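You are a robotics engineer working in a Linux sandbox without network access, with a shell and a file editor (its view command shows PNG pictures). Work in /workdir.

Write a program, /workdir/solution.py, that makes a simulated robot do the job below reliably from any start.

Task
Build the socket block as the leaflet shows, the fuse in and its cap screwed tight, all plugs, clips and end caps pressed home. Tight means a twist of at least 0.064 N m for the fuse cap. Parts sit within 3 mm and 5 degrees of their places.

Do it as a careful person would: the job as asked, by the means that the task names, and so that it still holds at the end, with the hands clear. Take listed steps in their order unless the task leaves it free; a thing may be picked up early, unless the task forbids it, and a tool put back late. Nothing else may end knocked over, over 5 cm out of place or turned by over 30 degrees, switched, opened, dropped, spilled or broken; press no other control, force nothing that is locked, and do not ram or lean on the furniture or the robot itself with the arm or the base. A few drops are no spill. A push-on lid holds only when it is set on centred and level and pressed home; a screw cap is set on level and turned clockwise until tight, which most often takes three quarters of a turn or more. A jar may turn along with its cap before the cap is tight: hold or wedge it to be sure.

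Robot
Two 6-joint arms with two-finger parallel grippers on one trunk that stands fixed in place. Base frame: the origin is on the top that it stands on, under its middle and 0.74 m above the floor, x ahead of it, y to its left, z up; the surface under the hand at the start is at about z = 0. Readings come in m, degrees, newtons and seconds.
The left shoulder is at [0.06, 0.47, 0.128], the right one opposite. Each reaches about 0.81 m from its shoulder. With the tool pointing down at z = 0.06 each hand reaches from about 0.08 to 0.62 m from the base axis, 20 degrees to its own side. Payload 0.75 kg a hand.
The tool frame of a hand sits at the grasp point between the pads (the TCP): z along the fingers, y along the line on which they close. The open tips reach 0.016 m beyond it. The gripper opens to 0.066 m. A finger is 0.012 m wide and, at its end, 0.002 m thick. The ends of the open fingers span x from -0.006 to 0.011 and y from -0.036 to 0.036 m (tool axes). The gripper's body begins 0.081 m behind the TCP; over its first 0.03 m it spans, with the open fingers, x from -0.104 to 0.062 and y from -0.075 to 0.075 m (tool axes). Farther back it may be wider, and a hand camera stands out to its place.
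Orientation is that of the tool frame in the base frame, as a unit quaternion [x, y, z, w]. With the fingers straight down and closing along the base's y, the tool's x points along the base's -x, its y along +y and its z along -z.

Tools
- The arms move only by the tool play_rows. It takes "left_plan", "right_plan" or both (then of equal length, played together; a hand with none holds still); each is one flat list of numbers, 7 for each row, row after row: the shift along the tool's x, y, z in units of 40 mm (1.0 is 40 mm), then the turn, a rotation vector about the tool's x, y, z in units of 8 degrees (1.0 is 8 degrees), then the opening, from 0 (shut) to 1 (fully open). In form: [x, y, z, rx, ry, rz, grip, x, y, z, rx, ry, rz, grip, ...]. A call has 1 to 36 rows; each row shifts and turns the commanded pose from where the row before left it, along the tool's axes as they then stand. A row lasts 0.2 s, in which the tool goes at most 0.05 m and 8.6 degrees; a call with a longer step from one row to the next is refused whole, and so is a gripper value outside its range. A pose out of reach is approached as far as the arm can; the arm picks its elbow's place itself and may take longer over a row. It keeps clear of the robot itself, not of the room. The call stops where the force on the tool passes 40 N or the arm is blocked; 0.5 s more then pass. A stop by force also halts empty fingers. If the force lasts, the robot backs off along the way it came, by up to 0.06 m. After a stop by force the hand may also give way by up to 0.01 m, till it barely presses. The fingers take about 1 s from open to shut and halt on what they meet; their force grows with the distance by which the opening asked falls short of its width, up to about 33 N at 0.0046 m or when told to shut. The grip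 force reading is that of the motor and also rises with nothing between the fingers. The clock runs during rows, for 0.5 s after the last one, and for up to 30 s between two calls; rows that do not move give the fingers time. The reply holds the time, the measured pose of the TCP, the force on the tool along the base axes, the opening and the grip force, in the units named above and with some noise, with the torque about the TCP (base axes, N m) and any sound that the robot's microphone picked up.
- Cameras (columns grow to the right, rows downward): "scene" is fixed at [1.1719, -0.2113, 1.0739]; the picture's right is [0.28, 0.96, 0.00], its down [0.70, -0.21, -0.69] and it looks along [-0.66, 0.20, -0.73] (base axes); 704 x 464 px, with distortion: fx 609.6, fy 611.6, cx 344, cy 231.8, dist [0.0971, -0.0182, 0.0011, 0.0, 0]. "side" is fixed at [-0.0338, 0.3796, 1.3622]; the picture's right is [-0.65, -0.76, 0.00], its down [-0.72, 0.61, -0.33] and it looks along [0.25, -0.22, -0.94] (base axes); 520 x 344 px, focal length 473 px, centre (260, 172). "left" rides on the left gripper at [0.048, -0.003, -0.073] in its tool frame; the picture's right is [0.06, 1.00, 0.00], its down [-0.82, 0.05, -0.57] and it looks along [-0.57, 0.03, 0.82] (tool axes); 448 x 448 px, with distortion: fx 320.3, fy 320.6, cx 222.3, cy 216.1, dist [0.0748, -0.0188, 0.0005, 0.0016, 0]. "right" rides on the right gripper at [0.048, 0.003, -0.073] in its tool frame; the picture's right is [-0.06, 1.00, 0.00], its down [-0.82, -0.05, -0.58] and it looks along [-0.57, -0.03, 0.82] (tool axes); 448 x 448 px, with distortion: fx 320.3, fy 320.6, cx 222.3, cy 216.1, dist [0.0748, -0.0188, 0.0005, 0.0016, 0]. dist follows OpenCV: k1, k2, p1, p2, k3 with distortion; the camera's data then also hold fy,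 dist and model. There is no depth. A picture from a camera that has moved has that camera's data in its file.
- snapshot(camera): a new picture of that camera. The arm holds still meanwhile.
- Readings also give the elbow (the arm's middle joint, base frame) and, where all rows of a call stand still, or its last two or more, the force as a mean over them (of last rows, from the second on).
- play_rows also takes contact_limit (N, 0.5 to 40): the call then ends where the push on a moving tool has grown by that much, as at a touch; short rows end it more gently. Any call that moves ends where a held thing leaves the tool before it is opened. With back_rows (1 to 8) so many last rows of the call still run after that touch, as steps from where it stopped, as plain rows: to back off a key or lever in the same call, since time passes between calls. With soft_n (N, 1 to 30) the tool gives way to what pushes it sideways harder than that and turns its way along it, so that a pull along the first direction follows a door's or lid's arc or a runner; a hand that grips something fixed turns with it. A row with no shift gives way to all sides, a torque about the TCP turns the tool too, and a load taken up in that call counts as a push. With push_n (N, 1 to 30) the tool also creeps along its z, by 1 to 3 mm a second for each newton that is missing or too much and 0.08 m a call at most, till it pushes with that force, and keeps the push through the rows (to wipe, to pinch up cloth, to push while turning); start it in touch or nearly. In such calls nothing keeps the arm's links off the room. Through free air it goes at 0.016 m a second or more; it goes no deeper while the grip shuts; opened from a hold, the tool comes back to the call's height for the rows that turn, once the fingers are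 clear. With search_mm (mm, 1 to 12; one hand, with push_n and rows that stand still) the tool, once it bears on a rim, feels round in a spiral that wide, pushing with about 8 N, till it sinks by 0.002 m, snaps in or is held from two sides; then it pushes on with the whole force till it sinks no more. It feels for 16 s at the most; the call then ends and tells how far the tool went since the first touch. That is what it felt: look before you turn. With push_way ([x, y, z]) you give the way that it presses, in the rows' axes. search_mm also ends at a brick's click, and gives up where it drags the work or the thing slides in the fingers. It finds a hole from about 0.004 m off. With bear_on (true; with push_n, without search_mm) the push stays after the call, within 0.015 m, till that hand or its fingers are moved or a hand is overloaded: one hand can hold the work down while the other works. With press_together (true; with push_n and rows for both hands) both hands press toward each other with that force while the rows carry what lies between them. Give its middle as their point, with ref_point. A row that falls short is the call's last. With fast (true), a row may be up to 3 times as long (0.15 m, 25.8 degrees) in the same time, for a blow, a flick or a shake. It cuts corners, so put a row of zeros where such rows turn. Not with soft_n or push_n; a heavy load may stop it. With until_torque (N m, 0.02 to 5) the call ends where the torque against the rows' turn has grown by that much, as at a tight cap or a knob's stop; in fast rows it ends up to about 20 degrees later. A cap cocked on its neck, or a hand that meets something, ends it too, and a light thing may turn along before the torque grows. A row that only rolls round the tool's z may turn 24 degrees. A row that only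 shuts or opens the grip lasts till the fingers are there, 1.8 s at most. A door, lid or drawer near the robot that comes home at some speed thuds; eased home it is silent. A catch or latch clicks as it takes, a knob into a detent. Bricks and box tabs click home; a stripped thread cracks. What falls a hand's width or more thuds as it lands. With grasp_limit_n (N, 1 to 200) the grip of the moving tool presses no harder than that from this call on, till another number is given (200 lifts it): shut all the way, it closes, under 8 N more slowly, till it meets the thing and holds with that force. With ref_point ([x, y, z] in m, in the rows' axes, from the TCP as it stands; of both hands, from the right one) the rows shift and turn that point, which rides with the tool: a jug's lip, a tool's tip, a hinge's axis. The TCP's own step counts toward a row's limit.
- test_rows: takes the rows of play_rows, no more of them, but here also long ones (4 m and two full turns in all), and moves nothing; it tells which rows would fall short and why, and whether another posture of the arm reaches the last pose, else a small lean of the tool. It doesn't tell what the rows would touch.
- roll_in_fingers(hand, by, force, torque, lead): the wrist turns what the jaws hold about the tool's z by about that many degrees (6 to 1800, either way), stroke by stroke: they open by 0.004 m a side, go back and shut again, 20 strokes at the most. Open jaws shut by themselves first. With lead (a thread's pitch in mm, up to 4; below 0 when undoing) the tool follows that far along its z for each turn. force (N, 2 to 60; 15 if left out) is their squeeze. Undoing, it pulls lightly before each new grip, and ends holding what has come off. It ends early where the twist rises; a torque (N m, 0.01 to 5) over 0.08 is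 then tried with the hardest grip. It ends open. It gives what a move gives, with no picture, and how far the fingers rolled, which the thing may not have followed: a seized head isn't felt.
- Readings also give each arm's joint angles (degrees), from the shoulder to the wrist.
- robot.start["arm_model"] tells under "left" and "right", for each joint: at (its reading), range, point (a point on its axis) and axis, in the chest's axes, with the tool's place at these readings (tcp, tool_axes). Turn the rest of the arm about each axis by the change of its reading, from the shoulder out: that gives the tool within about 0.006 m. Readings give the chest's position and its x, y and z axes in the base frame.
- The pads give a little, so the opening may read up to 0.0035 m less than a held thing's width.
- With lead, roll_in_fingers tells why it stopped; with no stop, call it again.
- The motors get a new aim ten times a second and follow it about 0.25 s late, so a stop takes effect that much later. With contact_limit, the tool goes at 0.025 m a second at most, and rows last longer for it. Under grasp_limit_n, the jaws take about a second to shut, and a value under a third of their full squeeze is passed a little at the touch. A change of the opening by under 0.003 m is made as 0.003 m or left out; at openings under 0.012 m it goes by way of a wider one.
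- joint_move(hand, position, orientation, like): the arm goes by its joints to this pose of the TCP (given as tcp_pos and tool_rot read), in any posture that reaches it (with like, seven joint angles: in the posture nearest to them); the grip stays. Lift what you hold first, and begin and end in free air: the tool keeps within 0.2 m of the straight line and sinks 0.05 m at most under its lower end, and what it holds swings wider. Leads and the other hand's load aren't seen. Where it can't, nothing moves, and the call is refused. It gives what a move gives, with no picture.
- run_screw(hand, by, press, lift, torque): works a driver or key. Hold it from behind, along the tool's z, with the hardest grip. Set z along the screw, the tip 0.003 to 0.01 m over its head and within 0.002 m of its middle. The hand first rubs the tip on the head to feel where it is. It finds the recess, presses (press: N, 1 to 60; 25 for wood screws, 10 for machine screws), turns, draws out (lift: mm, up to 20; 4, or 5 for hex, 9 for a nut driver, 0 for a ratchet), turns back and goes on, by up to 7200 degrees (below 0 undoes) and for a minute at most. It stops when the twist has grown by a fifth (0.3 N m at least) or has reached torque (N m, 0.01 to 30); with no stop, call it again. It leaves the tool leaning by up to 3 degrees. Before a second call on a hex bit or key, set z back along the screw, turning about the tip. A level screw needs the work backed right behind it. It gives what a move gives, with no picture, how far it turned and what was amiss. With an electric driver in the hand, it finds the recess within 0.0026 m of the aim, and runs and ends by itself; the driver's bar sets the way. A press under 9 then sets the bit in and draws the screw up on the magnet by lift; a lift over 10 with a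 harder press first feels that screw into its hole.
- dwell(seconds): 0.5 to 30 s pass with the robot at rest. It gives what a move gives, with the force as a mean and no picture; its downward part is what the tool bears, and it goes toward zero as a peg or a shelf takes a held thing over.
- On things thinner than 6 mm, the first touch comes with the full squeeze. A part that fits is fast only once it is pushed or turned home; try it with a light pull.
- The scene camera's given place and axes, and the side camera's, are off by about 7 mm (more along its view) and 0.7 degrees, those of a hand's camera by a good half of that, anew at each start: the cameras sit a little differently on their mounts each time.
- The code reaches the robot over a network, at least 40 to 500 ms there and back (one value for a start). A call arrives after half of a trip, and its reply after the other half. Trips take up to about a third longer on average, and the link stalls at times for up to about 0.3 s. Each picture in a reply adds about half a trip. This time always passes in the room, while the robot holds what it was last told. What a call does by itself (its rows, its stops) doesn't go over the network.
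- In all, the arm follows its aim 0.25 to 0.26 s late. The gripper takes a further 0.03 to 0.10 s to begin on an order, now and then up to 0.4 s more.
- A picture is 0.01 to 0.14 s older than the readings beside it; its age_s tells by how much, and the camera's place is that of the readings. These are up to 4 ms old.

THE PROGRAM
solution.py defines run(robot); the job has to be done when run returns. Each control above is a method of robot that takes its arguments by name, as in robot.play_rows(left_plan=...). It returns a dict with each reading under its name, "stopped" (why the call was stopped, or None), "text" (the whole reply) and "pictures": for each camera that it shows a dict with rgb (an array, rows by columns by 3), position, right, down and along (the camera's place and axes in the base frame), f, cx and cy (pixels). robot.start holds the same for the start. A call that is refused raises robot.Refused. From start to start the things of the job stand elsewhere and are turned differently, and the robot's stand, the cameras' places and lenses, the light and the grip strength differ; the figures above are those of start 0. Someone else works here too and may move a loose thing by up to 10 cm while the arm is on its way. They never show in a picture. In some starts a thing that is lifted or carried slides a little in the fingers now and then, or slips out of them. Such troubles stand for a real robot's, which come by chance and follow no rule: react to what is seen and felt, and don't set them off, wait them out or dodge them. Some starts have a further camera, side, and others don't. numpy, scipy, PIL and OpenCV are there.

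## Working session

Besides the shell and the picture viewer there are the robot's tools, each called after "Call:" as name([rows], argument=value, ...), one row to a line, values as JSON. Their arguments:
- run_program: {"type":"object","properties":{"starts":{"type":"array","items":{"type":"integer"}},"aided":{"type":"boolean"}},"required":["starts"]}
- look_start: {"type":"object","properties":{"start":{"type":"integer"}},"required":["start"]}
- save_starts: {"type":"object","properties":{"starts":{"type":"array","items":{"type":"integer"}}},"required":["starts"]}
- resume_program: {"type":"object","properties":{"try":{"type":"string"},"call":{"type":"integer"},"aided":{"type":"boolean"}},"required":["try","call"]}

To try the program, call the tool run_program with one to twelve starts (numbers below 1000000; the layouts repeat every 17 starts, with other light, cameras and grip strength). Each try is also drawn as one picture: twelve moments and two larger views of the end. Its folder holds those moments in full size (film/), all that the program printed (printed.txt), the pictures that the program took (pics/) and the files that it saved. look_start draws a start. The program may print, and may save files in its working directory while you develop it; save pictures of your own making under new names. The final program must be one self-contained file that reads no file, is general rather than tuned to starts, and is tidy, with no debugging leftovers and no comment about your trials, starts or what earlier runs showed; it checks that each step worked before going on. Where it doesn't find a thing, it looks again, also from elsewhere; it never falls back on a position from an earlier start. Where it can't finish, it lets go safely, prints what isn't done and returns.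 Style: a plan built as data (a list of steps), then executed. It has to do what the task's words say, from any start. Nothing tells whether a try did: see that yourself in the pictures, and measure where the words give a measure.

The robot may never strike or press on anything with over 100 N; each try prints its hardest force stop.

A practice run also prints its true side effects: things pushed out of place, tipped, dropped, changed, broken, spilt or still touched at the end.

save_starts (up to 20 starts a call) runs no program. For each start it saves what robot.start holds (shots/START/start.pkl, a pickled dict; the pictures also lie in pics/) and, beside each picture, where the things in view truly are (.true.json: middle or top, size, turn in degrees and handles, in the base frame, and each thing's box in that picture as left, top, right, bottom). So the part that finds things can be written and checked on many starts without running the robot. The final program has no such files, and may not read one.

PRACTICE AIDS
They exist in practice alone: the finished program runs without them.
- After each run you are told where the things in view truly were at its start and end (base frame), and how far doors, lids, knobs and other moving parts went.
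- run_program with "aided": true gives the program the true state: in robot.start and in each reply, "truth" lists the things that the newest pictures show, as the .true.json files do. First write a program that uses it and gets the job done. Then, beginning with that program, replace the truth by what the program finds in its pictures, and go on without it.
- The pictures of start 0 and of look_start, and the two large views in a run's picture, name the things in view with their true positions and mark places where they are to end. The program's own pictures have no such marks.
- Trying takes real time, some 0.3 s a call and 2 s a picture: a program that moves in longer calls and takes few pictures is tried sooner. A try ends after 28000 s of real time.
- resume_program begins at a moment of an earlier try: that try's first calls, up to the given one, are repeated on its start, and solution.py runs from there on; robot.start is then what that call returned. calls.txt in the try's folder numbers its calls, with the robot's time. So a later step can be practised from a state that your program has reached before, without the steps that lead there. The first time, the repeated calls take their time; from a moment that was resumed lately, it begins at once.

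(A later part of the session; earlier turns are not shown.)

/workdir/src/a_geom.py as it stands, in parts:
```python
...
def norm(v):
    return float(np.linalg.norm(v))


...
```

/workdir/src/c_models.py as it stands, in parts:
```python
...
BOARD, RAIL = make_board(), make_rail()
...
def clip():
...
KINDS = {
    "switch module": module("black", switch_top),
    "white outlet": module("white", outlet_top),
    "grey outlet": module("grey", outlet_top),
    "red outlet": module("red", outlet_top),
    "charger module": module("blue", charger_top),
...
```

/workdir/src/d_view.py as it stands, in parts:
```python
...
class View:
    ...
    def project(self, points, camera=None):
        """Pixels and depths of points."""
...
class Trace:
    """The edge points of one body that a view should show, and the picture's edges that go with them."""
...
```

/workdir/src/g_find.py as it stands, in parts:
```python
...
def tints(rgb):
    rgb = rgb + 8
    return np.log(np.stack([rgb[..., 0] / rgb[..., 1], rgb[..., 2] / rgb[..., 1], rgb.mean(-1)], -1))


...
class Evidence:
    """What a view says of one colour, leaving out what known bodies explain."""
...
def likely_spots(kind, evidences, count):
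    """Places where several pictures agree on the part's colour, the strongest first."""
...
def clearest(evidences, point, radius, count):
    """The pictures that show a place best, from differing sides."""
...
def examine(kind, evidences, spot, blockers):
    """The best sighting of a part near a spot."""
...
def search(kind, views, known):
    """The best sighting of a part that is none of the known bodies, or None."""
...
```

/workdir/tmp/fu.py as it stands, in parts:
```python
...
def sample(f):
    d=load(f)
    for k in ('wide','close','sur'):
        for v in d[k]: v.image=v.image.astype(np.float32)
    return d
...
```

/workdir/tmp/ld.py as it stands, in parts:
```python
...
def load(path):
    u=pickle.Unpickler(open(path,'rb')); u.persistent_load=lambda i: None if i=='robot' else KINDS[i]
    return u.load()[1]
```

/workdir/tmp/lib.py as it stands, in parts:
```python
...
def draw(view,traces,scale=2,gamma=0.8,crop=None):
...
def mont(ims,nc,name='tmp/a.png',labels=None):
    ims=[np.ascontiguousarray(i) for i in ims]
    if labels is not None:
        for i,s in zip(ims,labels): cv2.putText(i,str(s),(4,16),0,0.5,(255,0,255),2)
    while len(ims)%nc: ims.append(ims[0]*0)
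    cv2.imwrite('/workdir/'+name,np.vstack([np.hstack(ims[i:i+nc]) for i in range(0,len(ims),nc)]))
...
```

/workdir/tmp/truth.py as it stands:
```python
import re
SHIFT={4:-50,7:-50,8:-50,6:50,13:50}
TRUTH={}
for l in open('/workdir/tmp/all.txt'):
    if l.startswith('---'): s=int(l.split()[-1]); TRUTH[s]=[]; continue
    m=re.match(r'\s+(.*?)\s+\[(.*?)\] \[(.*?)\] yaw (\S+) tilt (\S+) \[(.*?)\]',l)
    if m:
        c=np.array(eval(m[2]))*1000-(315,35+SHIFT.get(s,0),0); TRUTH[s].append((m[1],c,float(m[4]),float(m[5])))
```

```bash
cd /workdir && cat src/j_hands.py; cat tmp/dev.py; cat tmp/x_b.py; cat tmp/fu.py
```

```text
# ---------------------------------------------------------------- handling parts

SNUG = spread(0.8, 0.8, 0.5, 0.7, 0.7, 1.2)
HELD, SLID = spread(1.2, 0.6, 1.0, 0.4, 1.2, 0.4), spread(4, 0.6, 4, 0.5, 8, 0.5)
# Where a fit of a grasp starts: its spread, its penalty, and its shifts and its pitch in the tool's frame.
GRIP_GUESSES = [(HELD, 0, x, 0, 0) for x in (0, 2, -2)] + [(SLID, 4, *start) for start in (
    (0, 0, 0), (4, 0, 0), (-4, 0, 0), (0, 5, 0), (0, -4, 0), (0, 0, 12), (0, 0, -12))]
SWIVELS = [shift(PAD_MIDDLE, 0, 10) @ turn(EY, pitch) @ shift(-PAD_MIDDLE, 0, -10) for pitch in (-80, -60, -40, -25, 25, 40, 60, 80)]


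class Hands(Cell):
    """Finds, takes, passes and leaves parts."""

    def watcher(self, point):
        return self.arms[int(point[1] < self.calibration.base[1, 3])]

    def circle(self, point, distance, asides):
        """Yields a growing list of pictures of a place, taken from these sides."""
        arm = self.watcher(point)
        self.park(arm.partner)
        bearing = heading(apply(self.calibration.base, arm.chain.shoulder) - point)
        views = []
        for aside in asides:
            view = self.look(arm, point, distance, bearing + aside)
            if view is not None:
                views.append(self.develop(self.locate(view)))
                yield views

    def look_round(self, point, distance, asides):
        views = list(self.circle(point, distance, asides))
        return views[-1] if views else []

    def evidence(self, part, views):
        """What the pictures say of a part, and what may hide it."""
        known = self.bodies([part])
        return [Evidence(view, part.kind.colour, known) for view in views], [*known, (BOARD, np.eye(4)), (RAIL, self.rail)]

    def confirm(self, part):
        """Looks closely at where a loose part should be; returns whether it is there."""
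        found = None
        for views in self.circle(part.T[:3, 3], 190, (-50, 50, 150, -130)):
            if len(views) > 1:
                evidences, blockers = self.evidence(part, views)
                found = identify(part.kind, part.T, evidences, blockers, np.minimum(part.leads, 1.3 * SURE))
                if found.quality < 1.9:
                    other = search(part.kind, views, self.bodies([part]))
                    found = other if other and other.quality > found.quality + 0.1 else found
                log("confirm", part.name, gap(found.T, part.T), found)
                if found.quality < 1.2 or found.quality > 1.9 and is_sure(found.leads):
                    break
        shots("confirm", views, [(part.kind.shape, found.T)])
        if found is None or found.quality < 1.45:
            return False
        part.T, part.leads = found.T, found.leads
        return True

    def observe(self, part):
        """Brings the pose of a loose part up to date, and searches for it if it is gone."""
        if part.T is not None:
            if self.confirm(part):
                return
            part.lose(part.T)
        if part.last is not None:
            views = self.look_round(part.last * (1, 1, 0), 330, (-70, 70, 180))
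            found = search(part.kind, views, self.bodies())
            log("wide look", part.name, found)
            part.T = found.T if found and found.quality > 1.3 else None
            if part.T is not None and self.confirm(part):
                return
        self.find_loose()
        if part.T is None or not self.confirm(part):
            raise Trouble(f"the {part.name} is nowhere to be seen")

    def find_loose(self):
        """Surveys the table for all that is not in its place yet; a fuse that nobody has touched is left in its holder."""
        loose = [part for part in self.parts if not part.placed and part.T is not FUSE_STORED]
        for part in loose:
            part.T, part.leads = None, 0 * part.leads
        self.find_all(loose, self.survey())

    def carry(self, arm, T):
        """Takes the part in the hand to a pose through free air."""
        self.travel(arm, arm.solve(T @ arm.held.grasp))

    def fit_in_hand(self, part, P, tool, views, guesses=GRIP_GUESSES):
        """The merit and the node of the best pose near P for a part between the fingers of the tool."""
        pad, into_world = (tool @ PAD)[:3, 3], np.kron(np.eye(2), tool[:3, :3])
        blockers, rated = self.bodies([part]), []
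        for cov, penalty, x, z, pitch in guesses:
            start = tool @ moved(inv(tool) @ P, np.array([x, 0, z, 0, pitch, 0]))
            node = Node(start, carried(into_world @ cov @ into_world.T, pad, P[:3, 3]), P)
            fit([(view, Node(view.pose), part.kind.shape, node) for view in views], (10, 7, 4, 2) if penalty else (6, 4, 3, 2), blockers)
            error = gap(node.T, P)
            merit = node.support - 0.4 * node.expected - 0.5 * error @ node.info @ error - penalty
            if part.kind.mark is not None:
                merit += 60 * sum(mark_contrast(part.kind, node.T, view, blockers) for view in views)
            rated.append((merit, node))
        return max(rated, key=lambda pair: pair[0])

    def inspect(self, arm, views, exact=False):
        """Fits the grasp to pictures, the first from the hand's own camera, trying each way round that is still in doubt.

        Unless it is to be exact, a grasp is only changed where the part has clearly slid.
        """
        part, kind = arm.held, arm.held.kind
        tool = views[0].pose @ inv(arm.mount)
        P, width = tool @ inv(part.grasp), width_of(kind, part.grasp)
        fits = []
        for R, lead in zip(kind.lookalikes, part.leads):
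            if abs(width_of(kind, R.T @ part.grasp[:3, :3]) - width) > 1.5:
                fits.append((-np.inf, None))
            else:
                fits.append(self.fit_in_hand(part, P @ pose(R), tool, views) if lead < SURE else fits[0])
        best, part.leads = weigh(kind, np.array([merit for merit, _ in fits]) - part.leads)
        fits = [fits[best]]
        if fits[0][1].share < 0.58:
            fits += [self.fit_in_hand(part, tool @ S @ inv(tool) @ fits[0][1].T, tool, views, GRIP_GUESSES[3:8]) for S in SWIVELS]
        node = max(fits, key=lambda pair: pair[0])[1]
        change = gap(node.T, P)
        if exact or max(norm(change[:3]), norm(change[3:])) > 3:
            part.grasp = inv(node.T) @ (arm.tool if exact else tool)
        log("inspect", len(views), part.name, gap(inv(tool) @ node.T, inv(tool) @ P), f"share {node.share:.2f} of {node.expected:.0f}", f"lead {np.min(part.leads[1:], initial=99):.0f}", f"width {arm.width:.1f}", *[v.node for v in views])
        shots("inspect", views, [(kind.shape, node.T)])

    def watch(self, arm):
        """Pictures of the part in this hand from its own camera and, where it finds a place, from the other."""
        other, shape, P = arm.partner, arm.held.kind.shape, arm.load
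        own = unit(P[:3, 3] - (arm.tool @ arm.mount)[:3, 3])
        blockers, rated = [(shape, P), (Hand(arm.width), arm.tool), *self.bodies([arm.held])], []
        for distance in (190, 260, 330):
            for q in self.sights(other, P[:3, 3] - 10 * EZ, distance, (10, 22, 34, 46, 58))[0]:
                eye = (other.place(q) @ other.mount)[:3, 3]
                points, weight, _ = shape.facing(apply(inv(P), eye))
                shown = weight @ ~hidden(apply(P, points), eye, blockers) / weight.sum()
                rated.append((0.5 * posture_cost(q) + 3 * (own @ unit(P[:3, 3] - eye)) ** 2 - 4 * shown + distance / 100, q))
        side = self.look_from(other, [q for _, q in sorted(rated, key=lambda pair: pair[0])])
        sides = [] if side is None else [self.develop(self.locate(side))]
        return [self.glance(arm), *sides]

    def glance(self, arm):
        return self.develop(self.locate(arm.snap()))

    def sweep_for(self, arm, part, T, width):
        """How far beyond the part's sides the fingers had best open at this pose of the tool."""
        solids = self.obstacles(arm, [part])
        for sweep in (7.0, 5.5, 4.0, 3.2):
            if room_of(T[None], np.array([width]), sweep, solids, False)[0] > 0.45 * sweep:
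                return min(sweep, (OPEN - width) / 2)
        return NARROW

    def close_on(self, arm, part, P, grasp, sweep):
        """Slips the open fingers over a part at pose P and shuts them; returns the grasp."""
        T, width = P @ grasp, width_of(part.kind, grasp)
        body = apply(inv(grasp), part.kind.skin)
        mouth = T @ shift(z=min(body[np.abs(body[:, 0] - PAD_MIDDLE) < 12, 2].min() - TIP - 3, -6))
        arm.follow(arm.line(mouth, 20))
        if arm.settle(mouth, min(0.3 * sweep, 1.0), slack=1 + 2 * np.abs(T[:3, 2])):
            arm.follow(arm.line(T, 8))
            arm.settle(T, 1.0, 3)
        error = gap(T, arm.tool)
        log("at grasp", part.name, error, "sweep", sweep, f"width {arm.width:.1f}")
        if norm(error[:3]) < 3.5:
            arm.grip(0)
            log("closed", f"{arm.width:.1f} of {width:.1f}", gap(T, arm.tool))
            if -3.5 < arm.width - width < min(0.1 * width, 2.5):
                return pinched(part.kind, inv(P) @ arm.tool)
            if part.T is not None and arm.width < 0.75 * width:
                part.lose(P)
            arm.grip(width + 2 * sweep)
        part.failures.append(grasp)
        self.withdraw(arm)
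        raise Trouble(f"the {arm.hand} hand did not get the {part.name}")

    def withdraw(self, arm, distance=45):
        arm.follow(arm.line(arm.tool @ shift(z=-distance), 12))

    def take(self, arm, part, grasp):
        """Shuts the fingers on a resting part."""
        self.park(arm.partner)
        T, width = part.T @ grasp, gape(part.kind, grasp)
        sweep = self.sweep_for(arm, part, T, width)
        arm.opening = max(width + 2 * sweep, 12.5)
        self.travel(arm, next(q for q in (arm.solve(T @ shift(z=-back)) for back in (55, 45, 35, 0)) if not np.isnan(q).any()), 2)
        view = self.glance(arm)
        found = Sighting(part.kind, part.T, *self.evidence(part, [view]), cov=SNUG)
        log("before grasp", part.name, gap(found.T, part.T), found, view.node)
        shots("before", [view], [(part.kind.shape, found.T)])
        if found.quality < 1.0 and found.node.expected > 12:
            raise Trouble(f"the {part.name} is no longer where it was")
        part.grasp = self.close_on(arm, part, found.T, grasp, sweep)
        part.last, part.T, arm.held = part.T[:3, 3], None, part

    def pick(self, arm, part, grasp):
        self.take(arm, part, grasp)
        for rise in (max(25, 75 - apply(arm.load, part.kind.skin)[:, 2].min()), part.kind.tip + 22):
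            if not np.isnan(arm.solve(shift(z=rise) @ arm.tool)).any():
                break
        arm.follow(arm.line(shift(z=rise) @ arm.tool, 10), 1)
        self.inspect(arm, [self.glance(arm)])

    def release(self, arm):
        """Opens the fingers and draws them off the part."""
        part = arm.held
        part.T = arm.load
        arm.grip(arm.width + 1 + 2 * self.sweep_for(arm, part, arm.tool, width_of(part.kind, part.grasp)))
        arm.held = None
        self.withdraw(arm)

    def lower(self, arm, T, height=12):
        """Sets the part in the hand down at a pose."""
        self.carry(arm, shift(z=height + 18) @ T)
        self.inspect(arm, [self.glance(arm)])
        T = T @ arm.held.grasp
        arm.follow(arm.line(shift(z=2.5) @ T, 12))
        arm.settle(shift(z=2.5) @ T, 0.6, slack=(1, 1, 2.5))
        for force in (0, 2, 4):
            if force == 0 or gap(arm.tool, T)[2] > 0.5:
                arm.follow(arm.line(shift(z=-0.5) @ T), force=-force * EZ)
        log("lowered", arm.held.name, gap(arm.tool, T))

    def put(self, arm, T):
        part = arm.held
        self.park(arm.partner)
        self.lower(arm, T)
        self.release(arm)
        flat = resting(part.kind, part.T)
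        part.T = part.T if flat is None else flat

    def meet(self, holder, place, T):
        """Brings the held part to a place in the air, and the other tool to the pose T in the part's frame."""
        other = holder.partner
        self.park(other)
        self.carry(holder, place)
        self.inspect(holder, [self.glance(holder)])
        self.travel(other, other.solve(holder.load @ T), 2)
        return self.glance(other)

    def hand_over(self, giver, grasp, place):
        taker, part = giver.partner, giver.held
        width = width_of(part.kind, grasp)
        taker.opening = min(width + 2 * (NARROW + 2), OPEN)
        view = self.meet(giver, place, grasp @ shift(z=-60))
        expected = giver.load
        tries = [Node(shift(*offset) @ expected, spread(2, 2, 2, 1.2, 1.2, 1.2), expected) for offset in (np.zeros(3), *3 * view.pose[:3, :2].T, *-3 * view.pose[:3, :2].T)]
        for node in tries:
            fit([(view, Node(view.pose), part.kind.shape, node)], (6, 4, 3, 2))
        seen = max(tries, key=lambda n: n.support - 0.4 * n.expected - norm(gap(n.T, expected)[:3]))
        log("hand over", part.name, gap(seen.T, expected), f"share {seen.share:.2f} of {seen.expected:.0f}", view.node, [round(float(n.share), 2) for n in tries])
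        shots("pass", [view], [(part.kind.shape, seen.T)])
        correction = inv(expected) @ seen.T if seen.share > 0.45 else np.eye(4)
        self.close_on(taker, part, expected @ correction, grasp, NARROW + 2)
        grasp = pinched(part.kind, inv(giver.load @ correction) @ taker.tool)
        giver.grip(giver.width + 1 + 2 * (NARROW + 1))
        part.grasp, giver.held, taker.held = grasp, None, part
        self.withdraw(giver, 55)
        self.park(giver)
        self.inspect(taker, [self.glance(taker)])

    def holder(self, part):
        return next((arm for arm in self.arms if arm.held is part), None)

    def set_aside(self, arm):
        """Puts the part in the hand down as it hangs, on a free place of the table."""
        part, solids = arm.held, self.obstacles()
        self.park(arm.partner)
        height = arm.load[2, 3] - apply(arm.load, part.kind.skin)[:, 2].min()
        places = np.array([pose(rot(EZ, yaw) @ arm.load[:3, :3], (x, y, height + level + 1)) for x, level in ((-160, 0), (-78, BOARD_TOP))
                           for y in range(-300, 301, 50) for yaw in range(0, 360, 30)])
        q = arm.solve(places @ part.grasp)
        cost = posture_cost(q) + posture_cost(arm.solve(shift(z=30) @ places @ part.grasp)) + np.abs(places[:, 1, 3]) / 150
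        cost += 0.2 * np.maximum(40 - clearance(places[:, :3, 3] + 30 * EZ, solids, 40), 0)
        for k in np.argsort(cost)[:60]:
            if np.isfinite(cost[k]) and self.room(arm, q[k], solids) > 0.5:
                self.lower(arm, places[k])
                self.release(arm)
                part.lose(part.T)
                return
        raise Trouble(f"no place to put the {part.name} down")

    def dislodge(self, part):
        """Gets a part out of a spot in which no hand can take it squarely."""
        cost, arm, grasp = Holds(self, part, slanting_grasps_of(part.kind), [part.T], CASUAL).direct()
        log("dislodge", part.name, cost, arm.hand)
        if not np.isfinite(cost):
            raise Trouble(f"no hand can take hold of the {part.name}")
        self.pick(arm, part, grasp)

    def fetch(self, part, goals, needs, later=None):
        """Gets the part into a hand in which it can go to one of the goals; returns that arm and that goal."""
        for _ in range(9):
            if self.holder(part) is None:
                self.observe(part)
            cost, moves = Planner(self, part, goals, needs, later).plan()
            log("plan", part.name, f"{cost:.1f}", [(what, arm.hand, round(angle_between((T @ G)[:3, 2], -EZ))) for what, arm, G, T in moves])
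            if not moves and self.holder(part):
                self.set_aside(self.holder(part))
                continue
            if not moves:
                self.dislodge(part)
                continue
            what, arm, grasp, T = moves[0]
            if what == "fit":
                self.park(arm.partner)
                return arm, T
            if what == "pick":
                self.pick(arm, part, grasp)
            elif what == "put":
                self.put(arm, T)
            else:
                self.hand_over(arm, grasp, T)
        raise Trouble(f"the {part.name} does not come to lie right in a hand")
# ---- development helpers (not part of the final program)
import pickle,time,os,sys,io
np.set_printoptions(precision=2,suppress=True,linewidth=170)
LOG=open('log.txt','w'); CALLS=[0]; TRACE=[]
def log(*a): print(f'[{CALLS[0]}]',*a,file=LOG,flush=True)
class Spy:
    def __init__(s,r): s.r=r; s.start=r.start; s.Refused=r.Refused
    def __getattr__(s,n):
        f=getattr(s.r,n)
        def g(**k):
            CALLS[0]+=1; out=f(**k); s.last=out
            return out
        return g
_take=Arm.take
_hear=Arm.hear
def hear(self,reply):
    _hear(self,reply)
    if reply.get('heard') and self.index==0: log('HEARD',reply['heard'])
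Arm.hear=hear
def take(self,reply):
  try: return _take(self,reply)
  finally:
    TRACE.append(dict(call=CALLS[0],hand=self.hand,q=self.q,other=self.partner.q,centre=self.centre,slack=self.slack,t=reply['time'],F=reply[self.hand+'_ft_force'],M=reply[self.hand+'_moment'],w=self.width,g=reply[self.hand+'_gripper_force'],stopped=reply.get('stopped')))
Arm.take=take
_send=Arm.send
def send(self,commands,**k):
    out=_send(self,commands,**k); TRACE[-1]['cmd']=self.chain.inverse(self.command); return out
Arm.send=send
class P(pickle.Pickler):
    def persistent_id(s,o):
        if isinstance(o,Spy): return 'robot'
        if isinstance(o,Kind): return [k for k,v in KINDS.items() if v is o][0]
    def reducer_override(s,o):
        if isinstance(o,type) and globals().get(o.__name__) is o and o.__module__==Arm.__module__: return eval,('__import__("builtins").GL["%s"]'%o.__name__,)
        return NotImplemented
import builtins; builtins.GL=globals()
def save(obj,name):
    with open(name+'.pkl','wb') as f: P(f).dump((CALLS[0],obj))
    return name
def load(path,robot):
    u=pickle.Unpickler(open(path,'rb')); u.persistent_load=lambda i: robot if i=='robot' else KINDS[i]
    CALLS[0],obj=u.load(); return obj

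N=[0]
def note(**k): TRACE[-1].update(k)
def shots(name,views,bodies=()):
    for view in views:
        im=cv2.resize(np.uint8(255*(np.clip(view.image,0,255)/255)**0.7)[:,:,::-1],None,fx=1.5,fy=1.5)
        for sh,T in bodies:
            for p in Trace(view,view.pose,sh,T).pixels: cv2.circle(im,tuple(int(x) for x in np.round(((p+0.5)*1.5-0.5)*4)),4,(0,255,0),-1,cv2.LINE_AA,2)
        cv2.imwrite(f'v{CALLS[0]:04d}_{N[0]%10}_{name}.jpg',im); N[0]+=1
Sighting.__repr__=lambda s:f'<fill {s.fill:.2f} edges {s.edges:.2f}/{s.node.expected:.0f} q {s.quality:.2f} lead {np.min(getattr(s,"leads",[0,0])[1:],initial=99):.0f}>'
Node.__repr__=lambda s:f'<cam {s.share:.2f}/{s.expected:.0f} {"ok" if getattr(s,"trusted",0) else "UNTRUSTED"} {getattr(s,"surprise",0):.1f}>'
def guarded(f):
    def run(robot):
        import traceback
        try: f(Spy(robot))
        except BaseException: log(traceback.format_exc()); raise
        finally: pickle.dump(TRACE,open('trace.pkl','wb')); log('end; robot time',TRACE[-1]['t'] if TRACE else 0,'cpu',round(time.process_time()))
    return run

def truth(job,*names):
    for t in job.robot.last.get('truth') or []:
        if any(n==t.get('name') for n in names): log('   TRUTH',{k:v for k,v in t.items() if k not in ('box','size','size_m')})
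def steps(job,ks):
    import traceback
    done=[]
    for k in ks:
        step=PLAN[k]
        log('=== step',k,step.part,'t',TRACE[-1]['t'],time.strftime('%H:%M:%S'))
        try:
            trouble=job.perform(step)
            if not trouble: done.append(step); job.mend(done)
        except Exception:
            log(traceback.format_exc()); trouble='crash'
        save(job,f's{k}')
        if trouble:
            log('FAILED',step.part,trouble)
            if step.action=='slide': break
            try:
                job.recover()
                for a in job.arms:
                    if a.held: job.set_aside(a)
            except Exception:
                log(traceback.format_exc()); break
    return done
def begin(robot):
    job=Job(robot); log('base',job.calibration.base[:3,3]); job.find_loose()
    for p in job.parts: log('found',p.name,None if p.T is None else p.T[:3,3])
    save(job,'s_'); return job
run=guarded(run)
exec(open('/workdir/tmp/ld.py').read())
log=shots=note=lambda *a,**k:None
def sample(f):
    d=load(f)
    for k in ('wide','close','sur'):
        for v in d[k]: v.image=v.image.astype(np.float32)
    return d
FS=[f for f in sorted(glob.glob('runs/026_start*/f?.pkl')) if '15/f1' not in f]
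STATIONS=np.array([-20.5,-13,-6,0,6,13,20.5])
def profile(view,centres,axis):
    side=unit(np.cross(axis,centres-view.pose[:3,3]))
    points=centres[:,None,None]+STATIONS[:,None,None]*axis+np.array([0,-5.5,5.5])[:,None]*side[:,None,None]
    pixels=view.project(points)[0]
    return view.sample(pixels),view.shows(pixels).all((1,2))
```

```bash
cd /workdir && export OMP_NUM_THREADS=1 && cat tmp/ld.py && cat tmp/lib.py && cat > tmp/t1.py <<'E'
exec(open('/workdir/tmp/fu.py').read())
exec(open('/workdir/tmp/lib.py').read()) if 0 else None
d=sample('runs/026_start15/f0.pkl')
print(d.keys())
job=load('runs/026_start15/s_.pkl')
for p in job.parts: print(p.name,None if p.T is None else p.T[:3,3])
views=d['sur']
kind=KINDS['plug timer']
known=[p.body for p in job.parts[:7] if p.T is not None]
ev=[Evidence(v,kind.colour,known) for v in views]
for spot in likely_spots(kind,ev,8):
    f=examine(kind,ev,spot,[*known,(BOARD,np.eye(4))])
    print(spot,f,None if f is None else f.T[:3,3], len(clearest(ev,spot,norm(kind.half),9)))
E
python3 tmp/t1.py; grep -i "timer" runs/026_start15/log.txt | head; ls runs/026_start15 | head -30
```

```text
import sys,types,builtins,pickle,glob,os
os.chdir('/workdir')
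exec(open('/workdir/tmp/lib.py').read())
builtins.GL=globals()
def load(path):
    u=pickle.Unpickler(open(path,'rb')); u.persistent_load=lambda i: None if i=='robot' else KINDS[i]
    return u.load()[1]
import glob,pickle,json,time,sys,os
for f in sorted(glob.glob('/workdir/src/*.py')): exec(compile(open(f).read(),f,'exec'))
np.set_printoptions(precision=2,suppress=True,linewidth=170)
def draw(view,traces,scale=2,gamma=0.8,crop=None):
    im=(255*(np.clip(view.image,0,255)/255)**gamma).astype(np.uint8)[:,:,::-1]
    im=cv2.resize(im,None,fx=scale,fy=scale,interpolation=cv2.INTER_CUBIC)
    for t in traces:
        for p,o,s in zip(t.pixels,t.offset,t.strength):
            c=(0,255,0) if s>0 and abs(o)<0.8 else (0,255,255) if s>0 and abs(o)<2 else (0,0,255)
            q=(p+0.5)*scale-0.5
            cv2.circle(im,(int(round(q[0]*8)),int(round(q[1]*8))),8 if scale>=2 else 5,c,-1,cv2.LINE_AA,3)
    if crop is not None:
        c,r=crop; im=cv2.getRectSubPix(im,(int(2*r*scale),int(2*r*scale)),(float(c[0]*scale),float(c[1]*scale)))
    return im
def mont(ims,nc,name='tmp/a.png',labels=None):
    ims=[np.ascontiguousarray(i) for i in ims]
    if labels is not None:
        for i,s in zip(ims,labels): cv2.putText(i,str(s),(4,16),0,0.5,(255,0,255),2)
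    while len(ims)%nc: ims.append(ims[0]*0)
    cv2.imwrite('/workdir/'+name,np.vstack([np.hstack(ims[i:i+nc]) for i in range(0,len(ims),nc)]))
class Counted:
    """makes Shape.count repeatable for finite differences"""
    def __init__(s,build): s.build=build; s.counts=None
    def __call__(s,P,fresh=False):
        orig=Shape.count
        if fresh or s.counts is None:
            s.counts=[]
            def c(self,l): n=orig(self,l); s.counts.append(n); return n
        else:
            it=iter(s.counts)
            def c(self,l): return next(it)
        Shape.count=c
        try: return s.build(P)
        finally: Shape.count=orig
def bundle(build,P,sig,terms,spans=(5,3,2),blockers=lambda v:(),verbose=True):
    """build(P)->{name:shape}; terms: (view,camnode,shape name,body node). Optimises P and the nodes."""
    B=Counted(build); names=[k for k in P if sig.get(k,sig['*'])>0]; P0=dict(P); P=dict(P)
    nodes=list({id(n):n for t in terms for n in (t[1],t[3]) if n.info is not None}.values())
    m=len(names); slot={id(n):np.arange(m+6*i,m+6*i+6) for i,n in enumerate(nodes)}; N=m+6*len(nodes)
    byview={}
    for t in terms: byview.setdefault(id(t[0]),[]).append(t)
    for span in spans:
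        S=B(P,True); D={k:B({**P,k:P[k]+0.05}) for k in names}
        dep={n:[k for k in names if not(np.array_equal(D[k][n].p,S[n].p) and np.array_equal(D[k][n].radius,S[n].radius))] for n in S}
        data=[]
        for view,cam,n,body in terms:
            tr=Trace(view,cam.T,S[n],body.T,[(S[t[2]],t[3].T) for t in byview[id(view)] if t[3] is not body or t[2]!=n]+list(blockers(view))).search(span)
            if not len(tr.index): data.append(None); continue
            miss,Jb,Jc=tr.equations(cam.T,body.T); eye=apply(inv(body.T),cam.T[:3,3]); gl=Jb[:,:3]@body.T[:3,:3]
            Js=[((D[k][n].facing(eye)[0][tr.index]-tr.local)*gl).sum(1)/0.05 for k in dep[n]]
            Js=[np.where(abs(j)>30,0,j) for j in Js]
            J=[np.array(Js).T.reshape(len(miss),-1)]; idx=[np.array([names.index(k) for k in dep[n]],int)]
            for nd,JJ in ((body,Jb),(cam,Jc)):
                if id(nd) in slot: J.append(JJ); idx.append(slot[id(nd)])
            data.append((tr,miss,np.hstack(J),np.concatenate(idx)))
        x=np.zeros(N)
        for sc in (0.7,0.4,0.3,0.3):
            H=np.zeros((N,N)); b=np.zeros(N)
            for i,k in enumerate(names): w=1/sig.get(k,sig['*'])**2; H[i,i]+=w; b[i]+=w*(P0[k]-P[k])
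            for nd in nodes: s=slot[id(nd)]; H[np.ix_(s,s)]+=nd.info; b[s]+=nd.info@gap(nd.prior,nd.T)
            for d in data:
                if d is None: continue
                tr,miss,J,idx=d; r=miss+J@x[idx]; w=tr.weight*tr.strength/(1+(r/(sc*span))**2)**2
                H[np.ix_(idx,idx)]+=(J.T*w)@J; b[idx]-=J.T@(w*miss)
            x=np.linalg.solve(H,b)
        for i,k in enumerate(names): P[k]+=x[i]
        for nd in nodes: nd.T=moved(nd.T,x[slot[id(nd)]])
        if verbose: print('span',span,'share',round(sum(d[0].support() for d in data if d)/sum(d[0].weight.sum() for d in data if d),3),flush=True)
    sd=np.sqrt(np.diag(np.linalg.inv(H)))
    if verbose: print(' '.join(f'{k}={P[k]:.2f}'+(f'(±{sd[i]:.1f})' if sd[i]>0.25 else '') for i,k in enumerate(names)))
    return P,[d[0] if d else None for d in data]
def tool_read(r,h): return pose(Rotation.from_quat(r[h+'_tool_rot']).as_matrix(),1000*np.array(r[h+'_tcp_pos']))
def use(n): exec(open(f'/workdir/tmp/{n}.py').read().split('\nif __name__')[0],globals())
dict_keys(['job', 'T', 'c', 'at', 'wide', 'close', 'sur'])
red outlet [155.15  40.14  29.98]
charger module [ 138.97 -133.93   29.95]
data module [149.96 135.02  29.97]
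outlet tester [-60.1  355.05  54.32]
switch module [154.78 -39.94  29.95]
white outlet [146.82 231.04  30.01]
grey outlet [  78.02 -216.15   29.97]
plug timer None
end cap [-103.66  290.77   19.03]
end cap [ 17.05 208.84  19.04]
phone charger [ 42.34 314.12  24.82]
teal stick [  74.16 -331.95   17.52]
pink stick [ -20.04 -300.04   43.34]
purple stick [ -74.92 -300.15   46.55]
white stick [  89.95 -300.11   49.59]
clip [ 118.99 -362.07   19.  ]
clip [ -39.73 -398.82   19.  ]
fuse cap [ 194.42 -292.95   19.43]
fuse [  60. -375.   28.]
[168. 380.  30.] <__main__.Sighting object at 0x7fd5c4b7b380> [170.75 389.15  29.82] 7
[51] found plug timer None
calls.txt
f0.pkl
f1.pkl
film
film.png
log.txt
pics
printed.txt
s_.pkl
solution.py
trace.pkl
v0055_0_confirm.jpg
v0055_1_confirm.jpg
v0057_2_before.jpg
v0063_3_inspect.jpg
v0130_4_fuse.jpg
v0130_5_fuse.jpg
v0130_6_fuse.jpg
v0130_7_fuse.jpg
v0132_8_before.jpg
v0138_9_inspect.jpg
v0157_0_fuse.jpg
v0157_1_fuse.jpg
v0157_2_fuse.jpg
v0157_3_fuse.jpg
v0159_4_before.jpg
```

```bash
cd /workdir && export OMP_NUM_THREADS=1 && cat >> tmp/t1.py <<'E'
print(f.quality,f.fill,f.edges,f.T)
ch=clearest(ev,spot,norm(kind.half),8)
ims=[]
for e in ch:
    v=e.view
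    tr=Trace(v,v.pose,kind.shape,f.T).search(2)
    ims.append(draw(v,[tr],2,crop=(v.project(f.T[:3,3])[0],80)))
mont(ims,4)
E
python3 tmp/t1.py | tail -6; ls runs/026_start15/pics | wc -l; ls shots
```

```text
fuse [  60. -375.   28.]
[168. 380.  30.] <__main__.Sighting object at 0x7f30871b7380> [170.75 389.15  29.82] 7
1.7422388680413998 0.10795304194956713 0.8171429130459164 [[ -0.4   -0.     0.92 170.75]
 [  0.92  -0.     0.4  389.15]
 [ -0.     1.     0.    29.82]
 [  0.     0.     0.     1.  ]]
138
0
1
10
11
12
13
14
15
16
2
3
4
5
6
7
8
9
```

View /workdir/tmp/a.png

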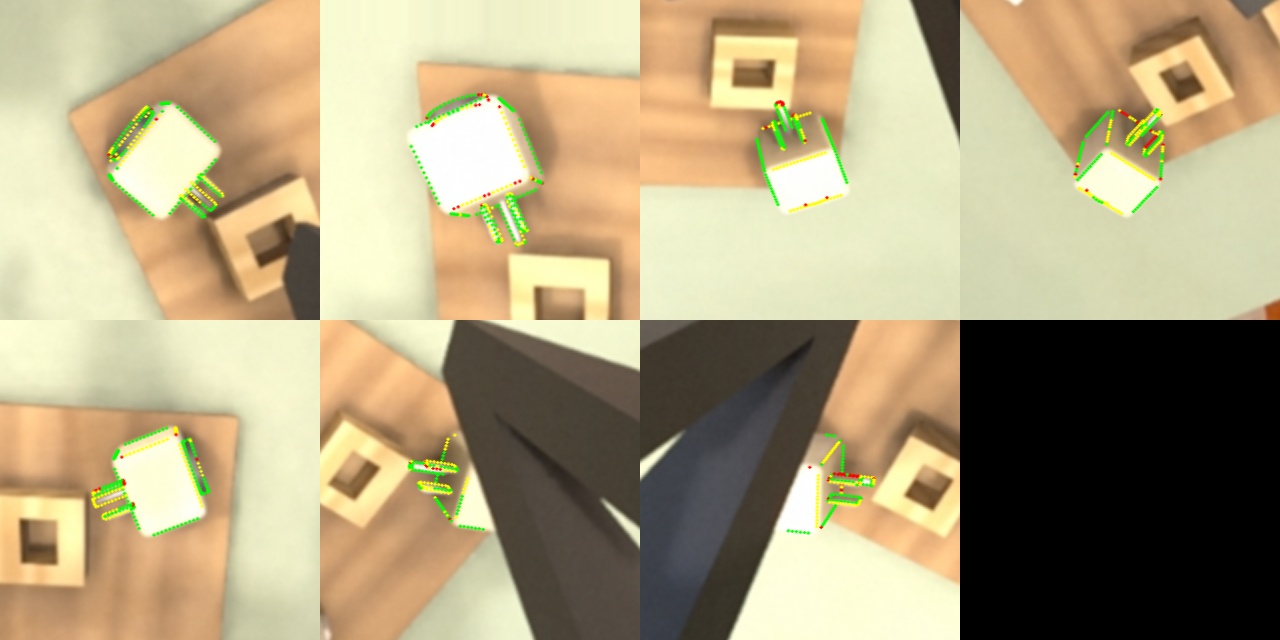

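```bash
cd /workdir && sed -n 58,100p src/g_find.py; export OMP_NUM_THREADS=1; cat > tmp/t2.py <<'E'
exec(open('/workdir/tmp/fu.py').read())
d=sample('runs/026_start15/f0.pkl')
job=load('runs/026_start15/s_.pkl')
views=d['sur']
kind=KINDS['plug timer']
known=[p.body for p in job.parts[:7] if p.T is not None]
ev=[Evidence(v,kind.colour,known) for v in views]
spot=np.array([168,380,30.])
ch=clearest(ev,spot,norm(kind.half),8)
ims=[]
for e in ch:
    v=e.view; c=v.project(spot)[0]
    ims.append(draw(v,[],2,gamma=1,crop=(c,80)))
    m=np.uint8(np.clip(127+127*e.map,0,255)); m=cv2.resize(cv2.merge([m]*3),None,fx=2,fy=2)
    ims.append(cv2.getRectSubPix(m,(320,320),(float(c[0]*2),float(c[1]*2))))
    print(v.balance, v.sample(v.project(np.array([[170,389,49.]]))[0]))
mont(ims[:12],4)
E
python3 tmp/t2.py
```

```text
def silhouette(view, solid, mask, value):
    """Paints a solid's outline into the mask."""
    points = solid.points
    if norm(solid.hi - solid.lo) > 120:
        points = np.concatenate([np.linspace(a, b, 12) for a, b in itertools.combinations(points, 2)])
    pixels, depth = view.project(points)
    pixels = pixels[depth > 12]
    if len(pixels) > 2:
        cv2.fillConvexPoly(mask, cv2.convexHull(np.round(np.clip(pixels, -2000, 2000) * 4).astype(np.int32)), value, cv2.LINE_8, 2)


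def paint(view, rail, clutter, white):
    """Notes for each pixel what lies behind it on the bare bench, and its balanced colour; returns the balance."""
    ground = np.full((view.height, view.width), CLUTTER, np.uint8)
    for kind, solids in ((0, [TABLE]), (1, BOARD.solids[:1]), (2, BOARD.solids[1:]), (3, [s.at(rail) for s in RAIL.solids]), (CLUTTER, clutter)):
        for solid in solids:
            silhouette(view, solid, ground, kind)
    sample = view.image[::4, ::4][((ground == 1) & (view.free > 0))[::4, ::4]]
    if len(sample):
        ratios = np.log((sample[:, :2] + 8) / (sample[:, 1:] + 8))
        sample = sample[((ratios > 0.03) & (ratios < 0.7)).all(1)]
    if len(sample) > 60:
        wood = np.median(sample, axis=0)
        share = 1.0 if white is None else len(sample) / (len(sample) + 1500)
        white = wood if white is None else wood ** share * white ** (1 - share)
    if white is not None:
        view.balance = np.float32((150, 118, 84) / white)
        index = np.clip((tints(view.image * view.balance) - BINS[:, 0]) / BINS[:, 1], 0, BINS[:, 2] - 1).astype(int)
        view.bins = np.ravel_multi_index(tuple(np.moveaxis(index, -1, 0)), tuple(BINS[:, 2].astype(int))).astype(np.int32)
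    view.ground = np.where((cv2.morphologyEx(ground, cv2.MORPH_GRADIENT, np.ones((3, 3))) > 0) & (ground != CLUTTER), SEAM, ground)
    return white


class Evidence:
    """What a view says of one colour, leaving out what known bodies explain."""

    def __init__(self, view, colour, known=()):
        self.view, self.colour = view, colour
        self.open = view.free.copy()
        for shape, T in (*known, *view.blockers):
            for solid in shape.solids:Traceback (most recent call last):
  File "/workdir/tmp/t2.py", line 16, in <module>
    print(v.balance, v.sample(v.project(np.array([[170,389,49.]]))[0]))
          ^^^^^^^^^
AttributeError: 'View' object has no attribute 'balance'
```

View /workdir/tmp/a.png

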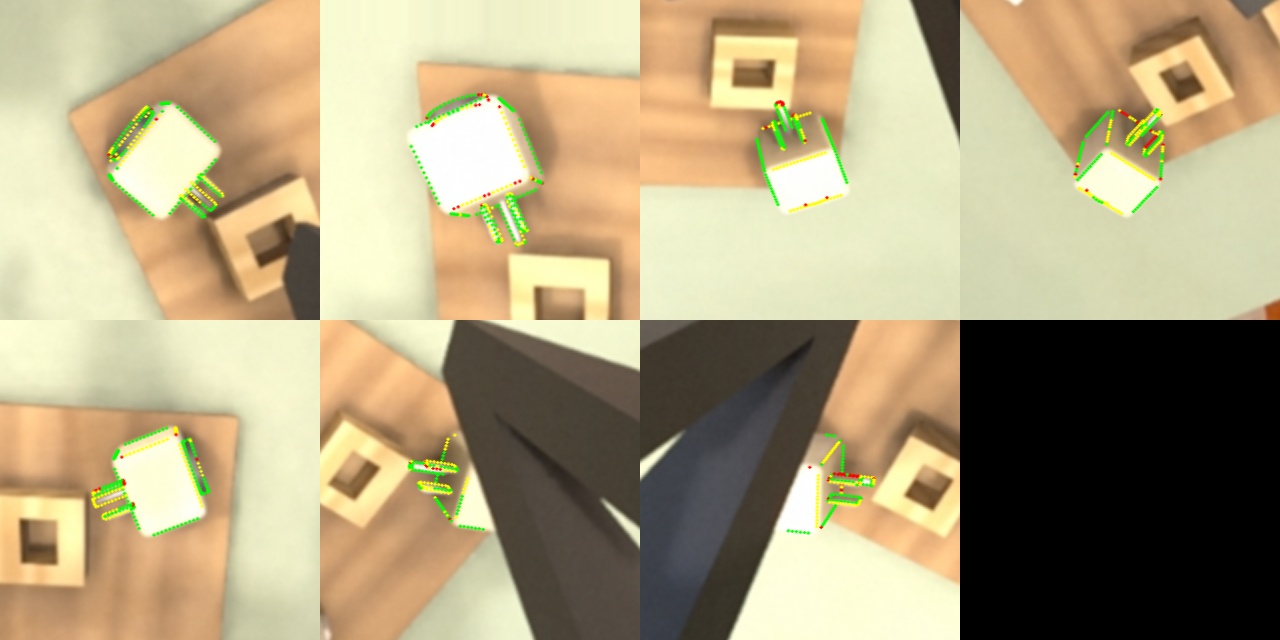

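```bash
cd /workdir && export OMP_NUM_THREADS=1; sed -i 's/^views=d\[.sur.\]/views=d["sur"]\nfor v in views: paint(v,job.rail,job.clutter,job.white[v.arm.hand])/' tmp/t2.py; cat >> tmp/t2.py <<'E'
print(job.white)
for e in ch:
    v=e.view
    print(v.arm.hand,tints(v.balance*v.sample(v.project(np.array([[170,389,49.],[100,470,0]]))[0])))
E
python3 tmp/t2.py
```

```text
Traceback (most recent call last):
  File "/workdir/tmp/t2.py", line 5, in <module>
    for v in views: paint(v,job.rail,job.clutter,job.white[v.arm.hand])
                                                           ^^^^^^^^^^
AttributeError: 'str' object has no attribute 'hand'
```

View /workdir/tmp/a.png

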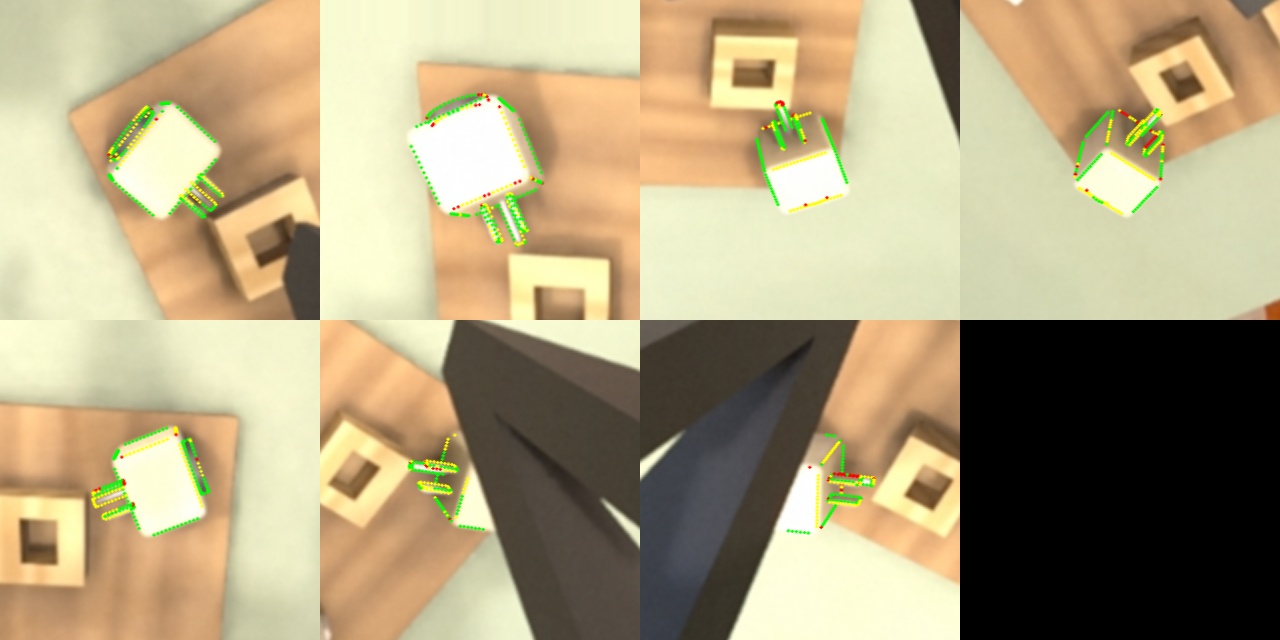

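```bash
cd /workdir && export OMP_NUM_THREADS=1; sed -i 's/v.arm.hand/v.arm/g' tmp/t2.py; python3 tmp/t2.py && cat src/d_view.py | sed -n 1,75p
```

```text
[0.75 0.81 0.89] [[253.33 253.93 202.2 ]]
[0.74 0.8  0.88] [[254.95 254.93 254.63]]
[0.76 0.83 0.89] [[254.94 254.9  252.17]]
[0.8  0.87 0.96] [[254.89 254.53 218.13]]
[0.74 0.81 0.89] [[254.97 254.68 208.51]]
[0.73 0.79 0.87] [[56.94 48.43 37.43]]
[0.76 0.82 0.89] [[183.9  173.77 152.04]]
{'left': array([191.98, 138.24,  89.3 ], dtype=float32), 'right': array([140.68, 107.17,  72.21], dtype=float32)}
left [[-0.08 -0.13  5.3 ]
 [-0.08 -0.12  5.26]]
left [[-0.08  0.09  5.36]
 [-0.09 -0.13  5.22]]
left [[-0.08  0.06  5.38]
 [ 0.09 -0.15  3.62]]
left [[-0.09 -0.06  5.39]
 [-0.1  -0.13  5.18]]
left [[-0.08 -0.1   5.31]
 [-0.09 -0.11  5.3 ]]
left [[ 0.07 -0.13  3.82]
 [-0.09 -0.11  5.28]]
left [[-0.03 -0.05  4.99]
 [-0.08 -0.11  5.32]]


# ---------------------------------------------------------------- pictures and fitting

class View:
    """One picture, its lens, and the best estimate of its camera's pose."""

    def __init__(self, picture):
        self.image = cv2.GaussianBlur(np.asarray(picture["rgb"]).astype(np.float32), (0, 0), 0.6)
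        self.height, self.width = self.image.shape[:2]
        self.f = np.array([picture["f"], picture.get("fy", picture["f"])], float)
        self.centre = np.array([picture["cx"], picture["cy"]], float)
        self.dist = np.array(picture.get("dist", np.zeros(5)), float)
        u, _, vt = np.linalg.svd(np.c_[picture["right"], picture["down"], picture["along"]])
        self.read = pose(u @ vt, 1000 * np.array(picture["position"], float))
        self.pose = self.read
        self.free = np.zeros((self.height, self.width), np.uint8)
        self.free[3:-3, 3:-3] = 1
        self.spots, self.blockers = None, []

    def project(self, points, camera=None):
        """Pixels and depths of points."""
        camera = self.pose if camera is None else camera
        local = (points - camera[:3, 3]) @ camera[:3, :3]
        depth = np.maximum(local[..., 2], 1.0)
        x, y = local[..., 0] / depth, local[..., 1] / depth
        k1, k2, p1, p2 = self.dist[:4]
        r2 = np.minimum(x * x + y * y, 1.5)
        k = 1 + r2 * (k1 + k2 * r2)
        xy = np.clip(x * y, -1, 1)
        u = x * k + 2 * p1 * xy + p2 * (r2 + 2 * np.minimum(x * x, 1.5))
        v = y * k + 2 * p2 * xy + p1 * (r2 + 2 * np.minimum(y * y, 1.5))
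        return np.stack([u, v], -1) * self.f + self.centre, depth

    def rays(self, pixels):
        K = np.array([[self.f[0], 0, self.centre[0]], [0, self.f[1], self.centre[1]], [0, 0, 1]])
        flat = cv2.undistortPoints(np.asarray(pixels, float).reshape(-1, 1, 2), K, self.dist)[:, 0]
        return np.c_[flat, np.ones(len(flat))] @ self.pose[:3, :3].T

    def at_height(self, pixels, z):
        d = self.rays(pixels)
        return self.pose[:3, 3] + d * ((z - self.pose[2, 3]) / np.minimum(d[:, 2], -1e-3))[:, None]

    def shows(self, pixels):
        """Which pixels lie in the picture and clear of the fingers."""
        u = np.clip(np.round(pixels[..., 0]), 0, self.width - 1).astype(int)
        v = np.clip(np.round(pixels[..., 1]), 0, self.height - 1).astype(int)
        return self.free[v, u] > 0

    def mask_fingers(self, mount, width):
        outline = np.array([(8, 0, 16), (8, 2, 16), (13.6, 14, -12), (15, 80, -12), (-40, 80, -50), (-27.5, 7, -55), (-1.9, 0, 16)])
        for side in (-1, 1):
            points = (outline + (0, width / 2, 0)) * (1, side, 1)
            dense = np.concatenate([np.linspace(a, b, 8) for a, b in zip(points, np.roll(points, -1, 0))])
            polygon = np.round(self.project(dense, mount)[0]).astype(np.int32)
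            cv2.fillPoly(self.free, [polygon], 0)
            cv2.polylines(self.free, [polygon], True, 0, 7)

    def sample(self, pixels, image=None):
        pixels = np.asarray(pixels, np.float32)
        flat = pixels.reshape(-1, 2)
        rows = -(-len(flat) // 512)
        padded = np.zeros((rows * 512, 2), np.float32)
        padded[:len(flat)] = flat
        out = cv2.remap(self.image if image is None else image, padded.reshape(rows, 512, 2), None,
                        cv2.INTER_LINEAR, borderMode=cv2.BORDER_REPLICATE)
        return out.reshape(rows * 512, -1)[:len(flat)].reshape(pixels.shape[:-1] + out.shape[2:])


class Trace:
    """The edge points of one body that a view should show, and the picture's edges that go with them."""

    def __init__(self, view, camera, shape, T, blockers=()):
        eye = camera[:3, 3]
        local, weight, outward = shape.facing(apply(inv(T), eye))
```

```bash
cd /workdir && export OMP_NUM_THREADS=1; cat tmp/data.py; ls -d runs/* | sed 's/_start.*//' | uniq -c | tr '\n' ' '; cat > tmp/t3.py <<'E'
exec(open('/workdir/tmp/ld.py').read())
seen=set()
for f in sorted(glob.glob('runs/*/s_.pkl')+glob.glob('runs/*/s-1.pkl'))[::-1]:
    s=f.split('start')[1].split('/')[0]
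    if s in seen: continue
    try: j=load(f)
    except Exception as e: continue
    seen.add(s); print(f,j.white['left'],j.white['right'],[p.name for p in j.parts if p.T is None])
E
python3 tmp/t3.py
```

```text
exec(open('/workdir/tmp/lib.py').read()); exec(open('/workdir/tmp/truth.py').read())
def survey(s):
    d=pickle.load(open(f'/workdir/runs/01{0 if s<6 else 1}_start{s}/survey.pkl','rb')); views=[]
    for x in d['views']:
        v=View(x['pic']); v.mask_fingers(d['mounts'][HANDS.index(x['hand'])],x['width']); v.pose=x['pose']; v.hand=x['hand']; views.append(v)
    return d,views
def ortho(views,xs,ys,z):
    G=np.stack(np.meshgrid(xs,ys,indexing='ij'),-1); G=np.concatenate([G,np.full(G.shape[:2]+(1,),z)],-1).astype(float)
    out=np.zeros(G.shape); best=np.zeros(G.shape[:2])
    for v in views:
        px,d=v.project(G); w=v.shows(px)*(d>50)*unit(v.pose[:3,3]-G)[...,2]; m=w>best; out[m]=v.sample(px)[m]; best=np.maximum(best,w)
    return np.ascontiguousarray(out.astype(np.uint8)[:,:,::-1])
      1 runs/002       1 runs/003       1 runs/004       1 runs/005       1 runs/006       1 runs/007       1 runs/008       1 runs/009       6 runs/010      11 runs/011       1 runs/012       1 runs/013       1 runs/014       1 runs/015       1 runs/016       1 runs/017       2 runs/018       1 runs/019       1 runs/020       6 runs/021       1 runs/022       2 runs/023       8 runs/024      12 runs/025       6 runs/026 runs/026_start9/s_.pkl [139.16 101.26  63.47] [183.57 124.93  77.28] []
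runs/026_start5/s_.pkl [145.22 111.76  73.69] [141.68 107.85  68.23] []
runs/026_start3/s_.pkl [139.36 102.01  65.21] [150.1  109.64  70.47] []
runs/026_start15/s_.pkl [191.98 138.24  89.3 ] [140.68 107.17  72.21] ['plug timer']
runs/026_start12/s_.pkl [157.97 119.92  78.11] [178.44 133.41  84.86] []
runs/026_start0/s_.pkl [164.23 124.82  80.21] [150.8  111.17  70.65] []
runs/025_start25/s-1.pkl [168.43 127.42  80.91] [180.16 133.91  87.51] []
runs/025_start19/s-1.pkl [139.75 102.76  69.71] [158.03 113.4   74.14] []
runs/024_start6/s_.pkl [145.38 109.22  69.27] [158.38 120.88  76.83] []
runs/024_start4/s_.pkl [137.77 102.73  64.98] [150.01 115.48  74.08] []
runs/024_start2/s_.pkl [132.   100.46  65.77] [142.56 105.42  68.36] []
runs/024_start14/s_.pkl [143.89 126.53  89.42] [140.41 106.85  67.94] []
runs/024_start1/s_.pkl [155.02 120.04  81.85] [173.13 132.05  86.82] []
runs/023_start7/s_.pkl [139.91 103.74  68.36] [158.3  114.98  73.89] []
runs/023_start10/s_.pkl [143.13 105.56  66.85] [141.04 103.74  65.55] []
runs/021_start13/s_.pkl [160.21 118.75  75.13] [140.95 104.04  66.88] []
```

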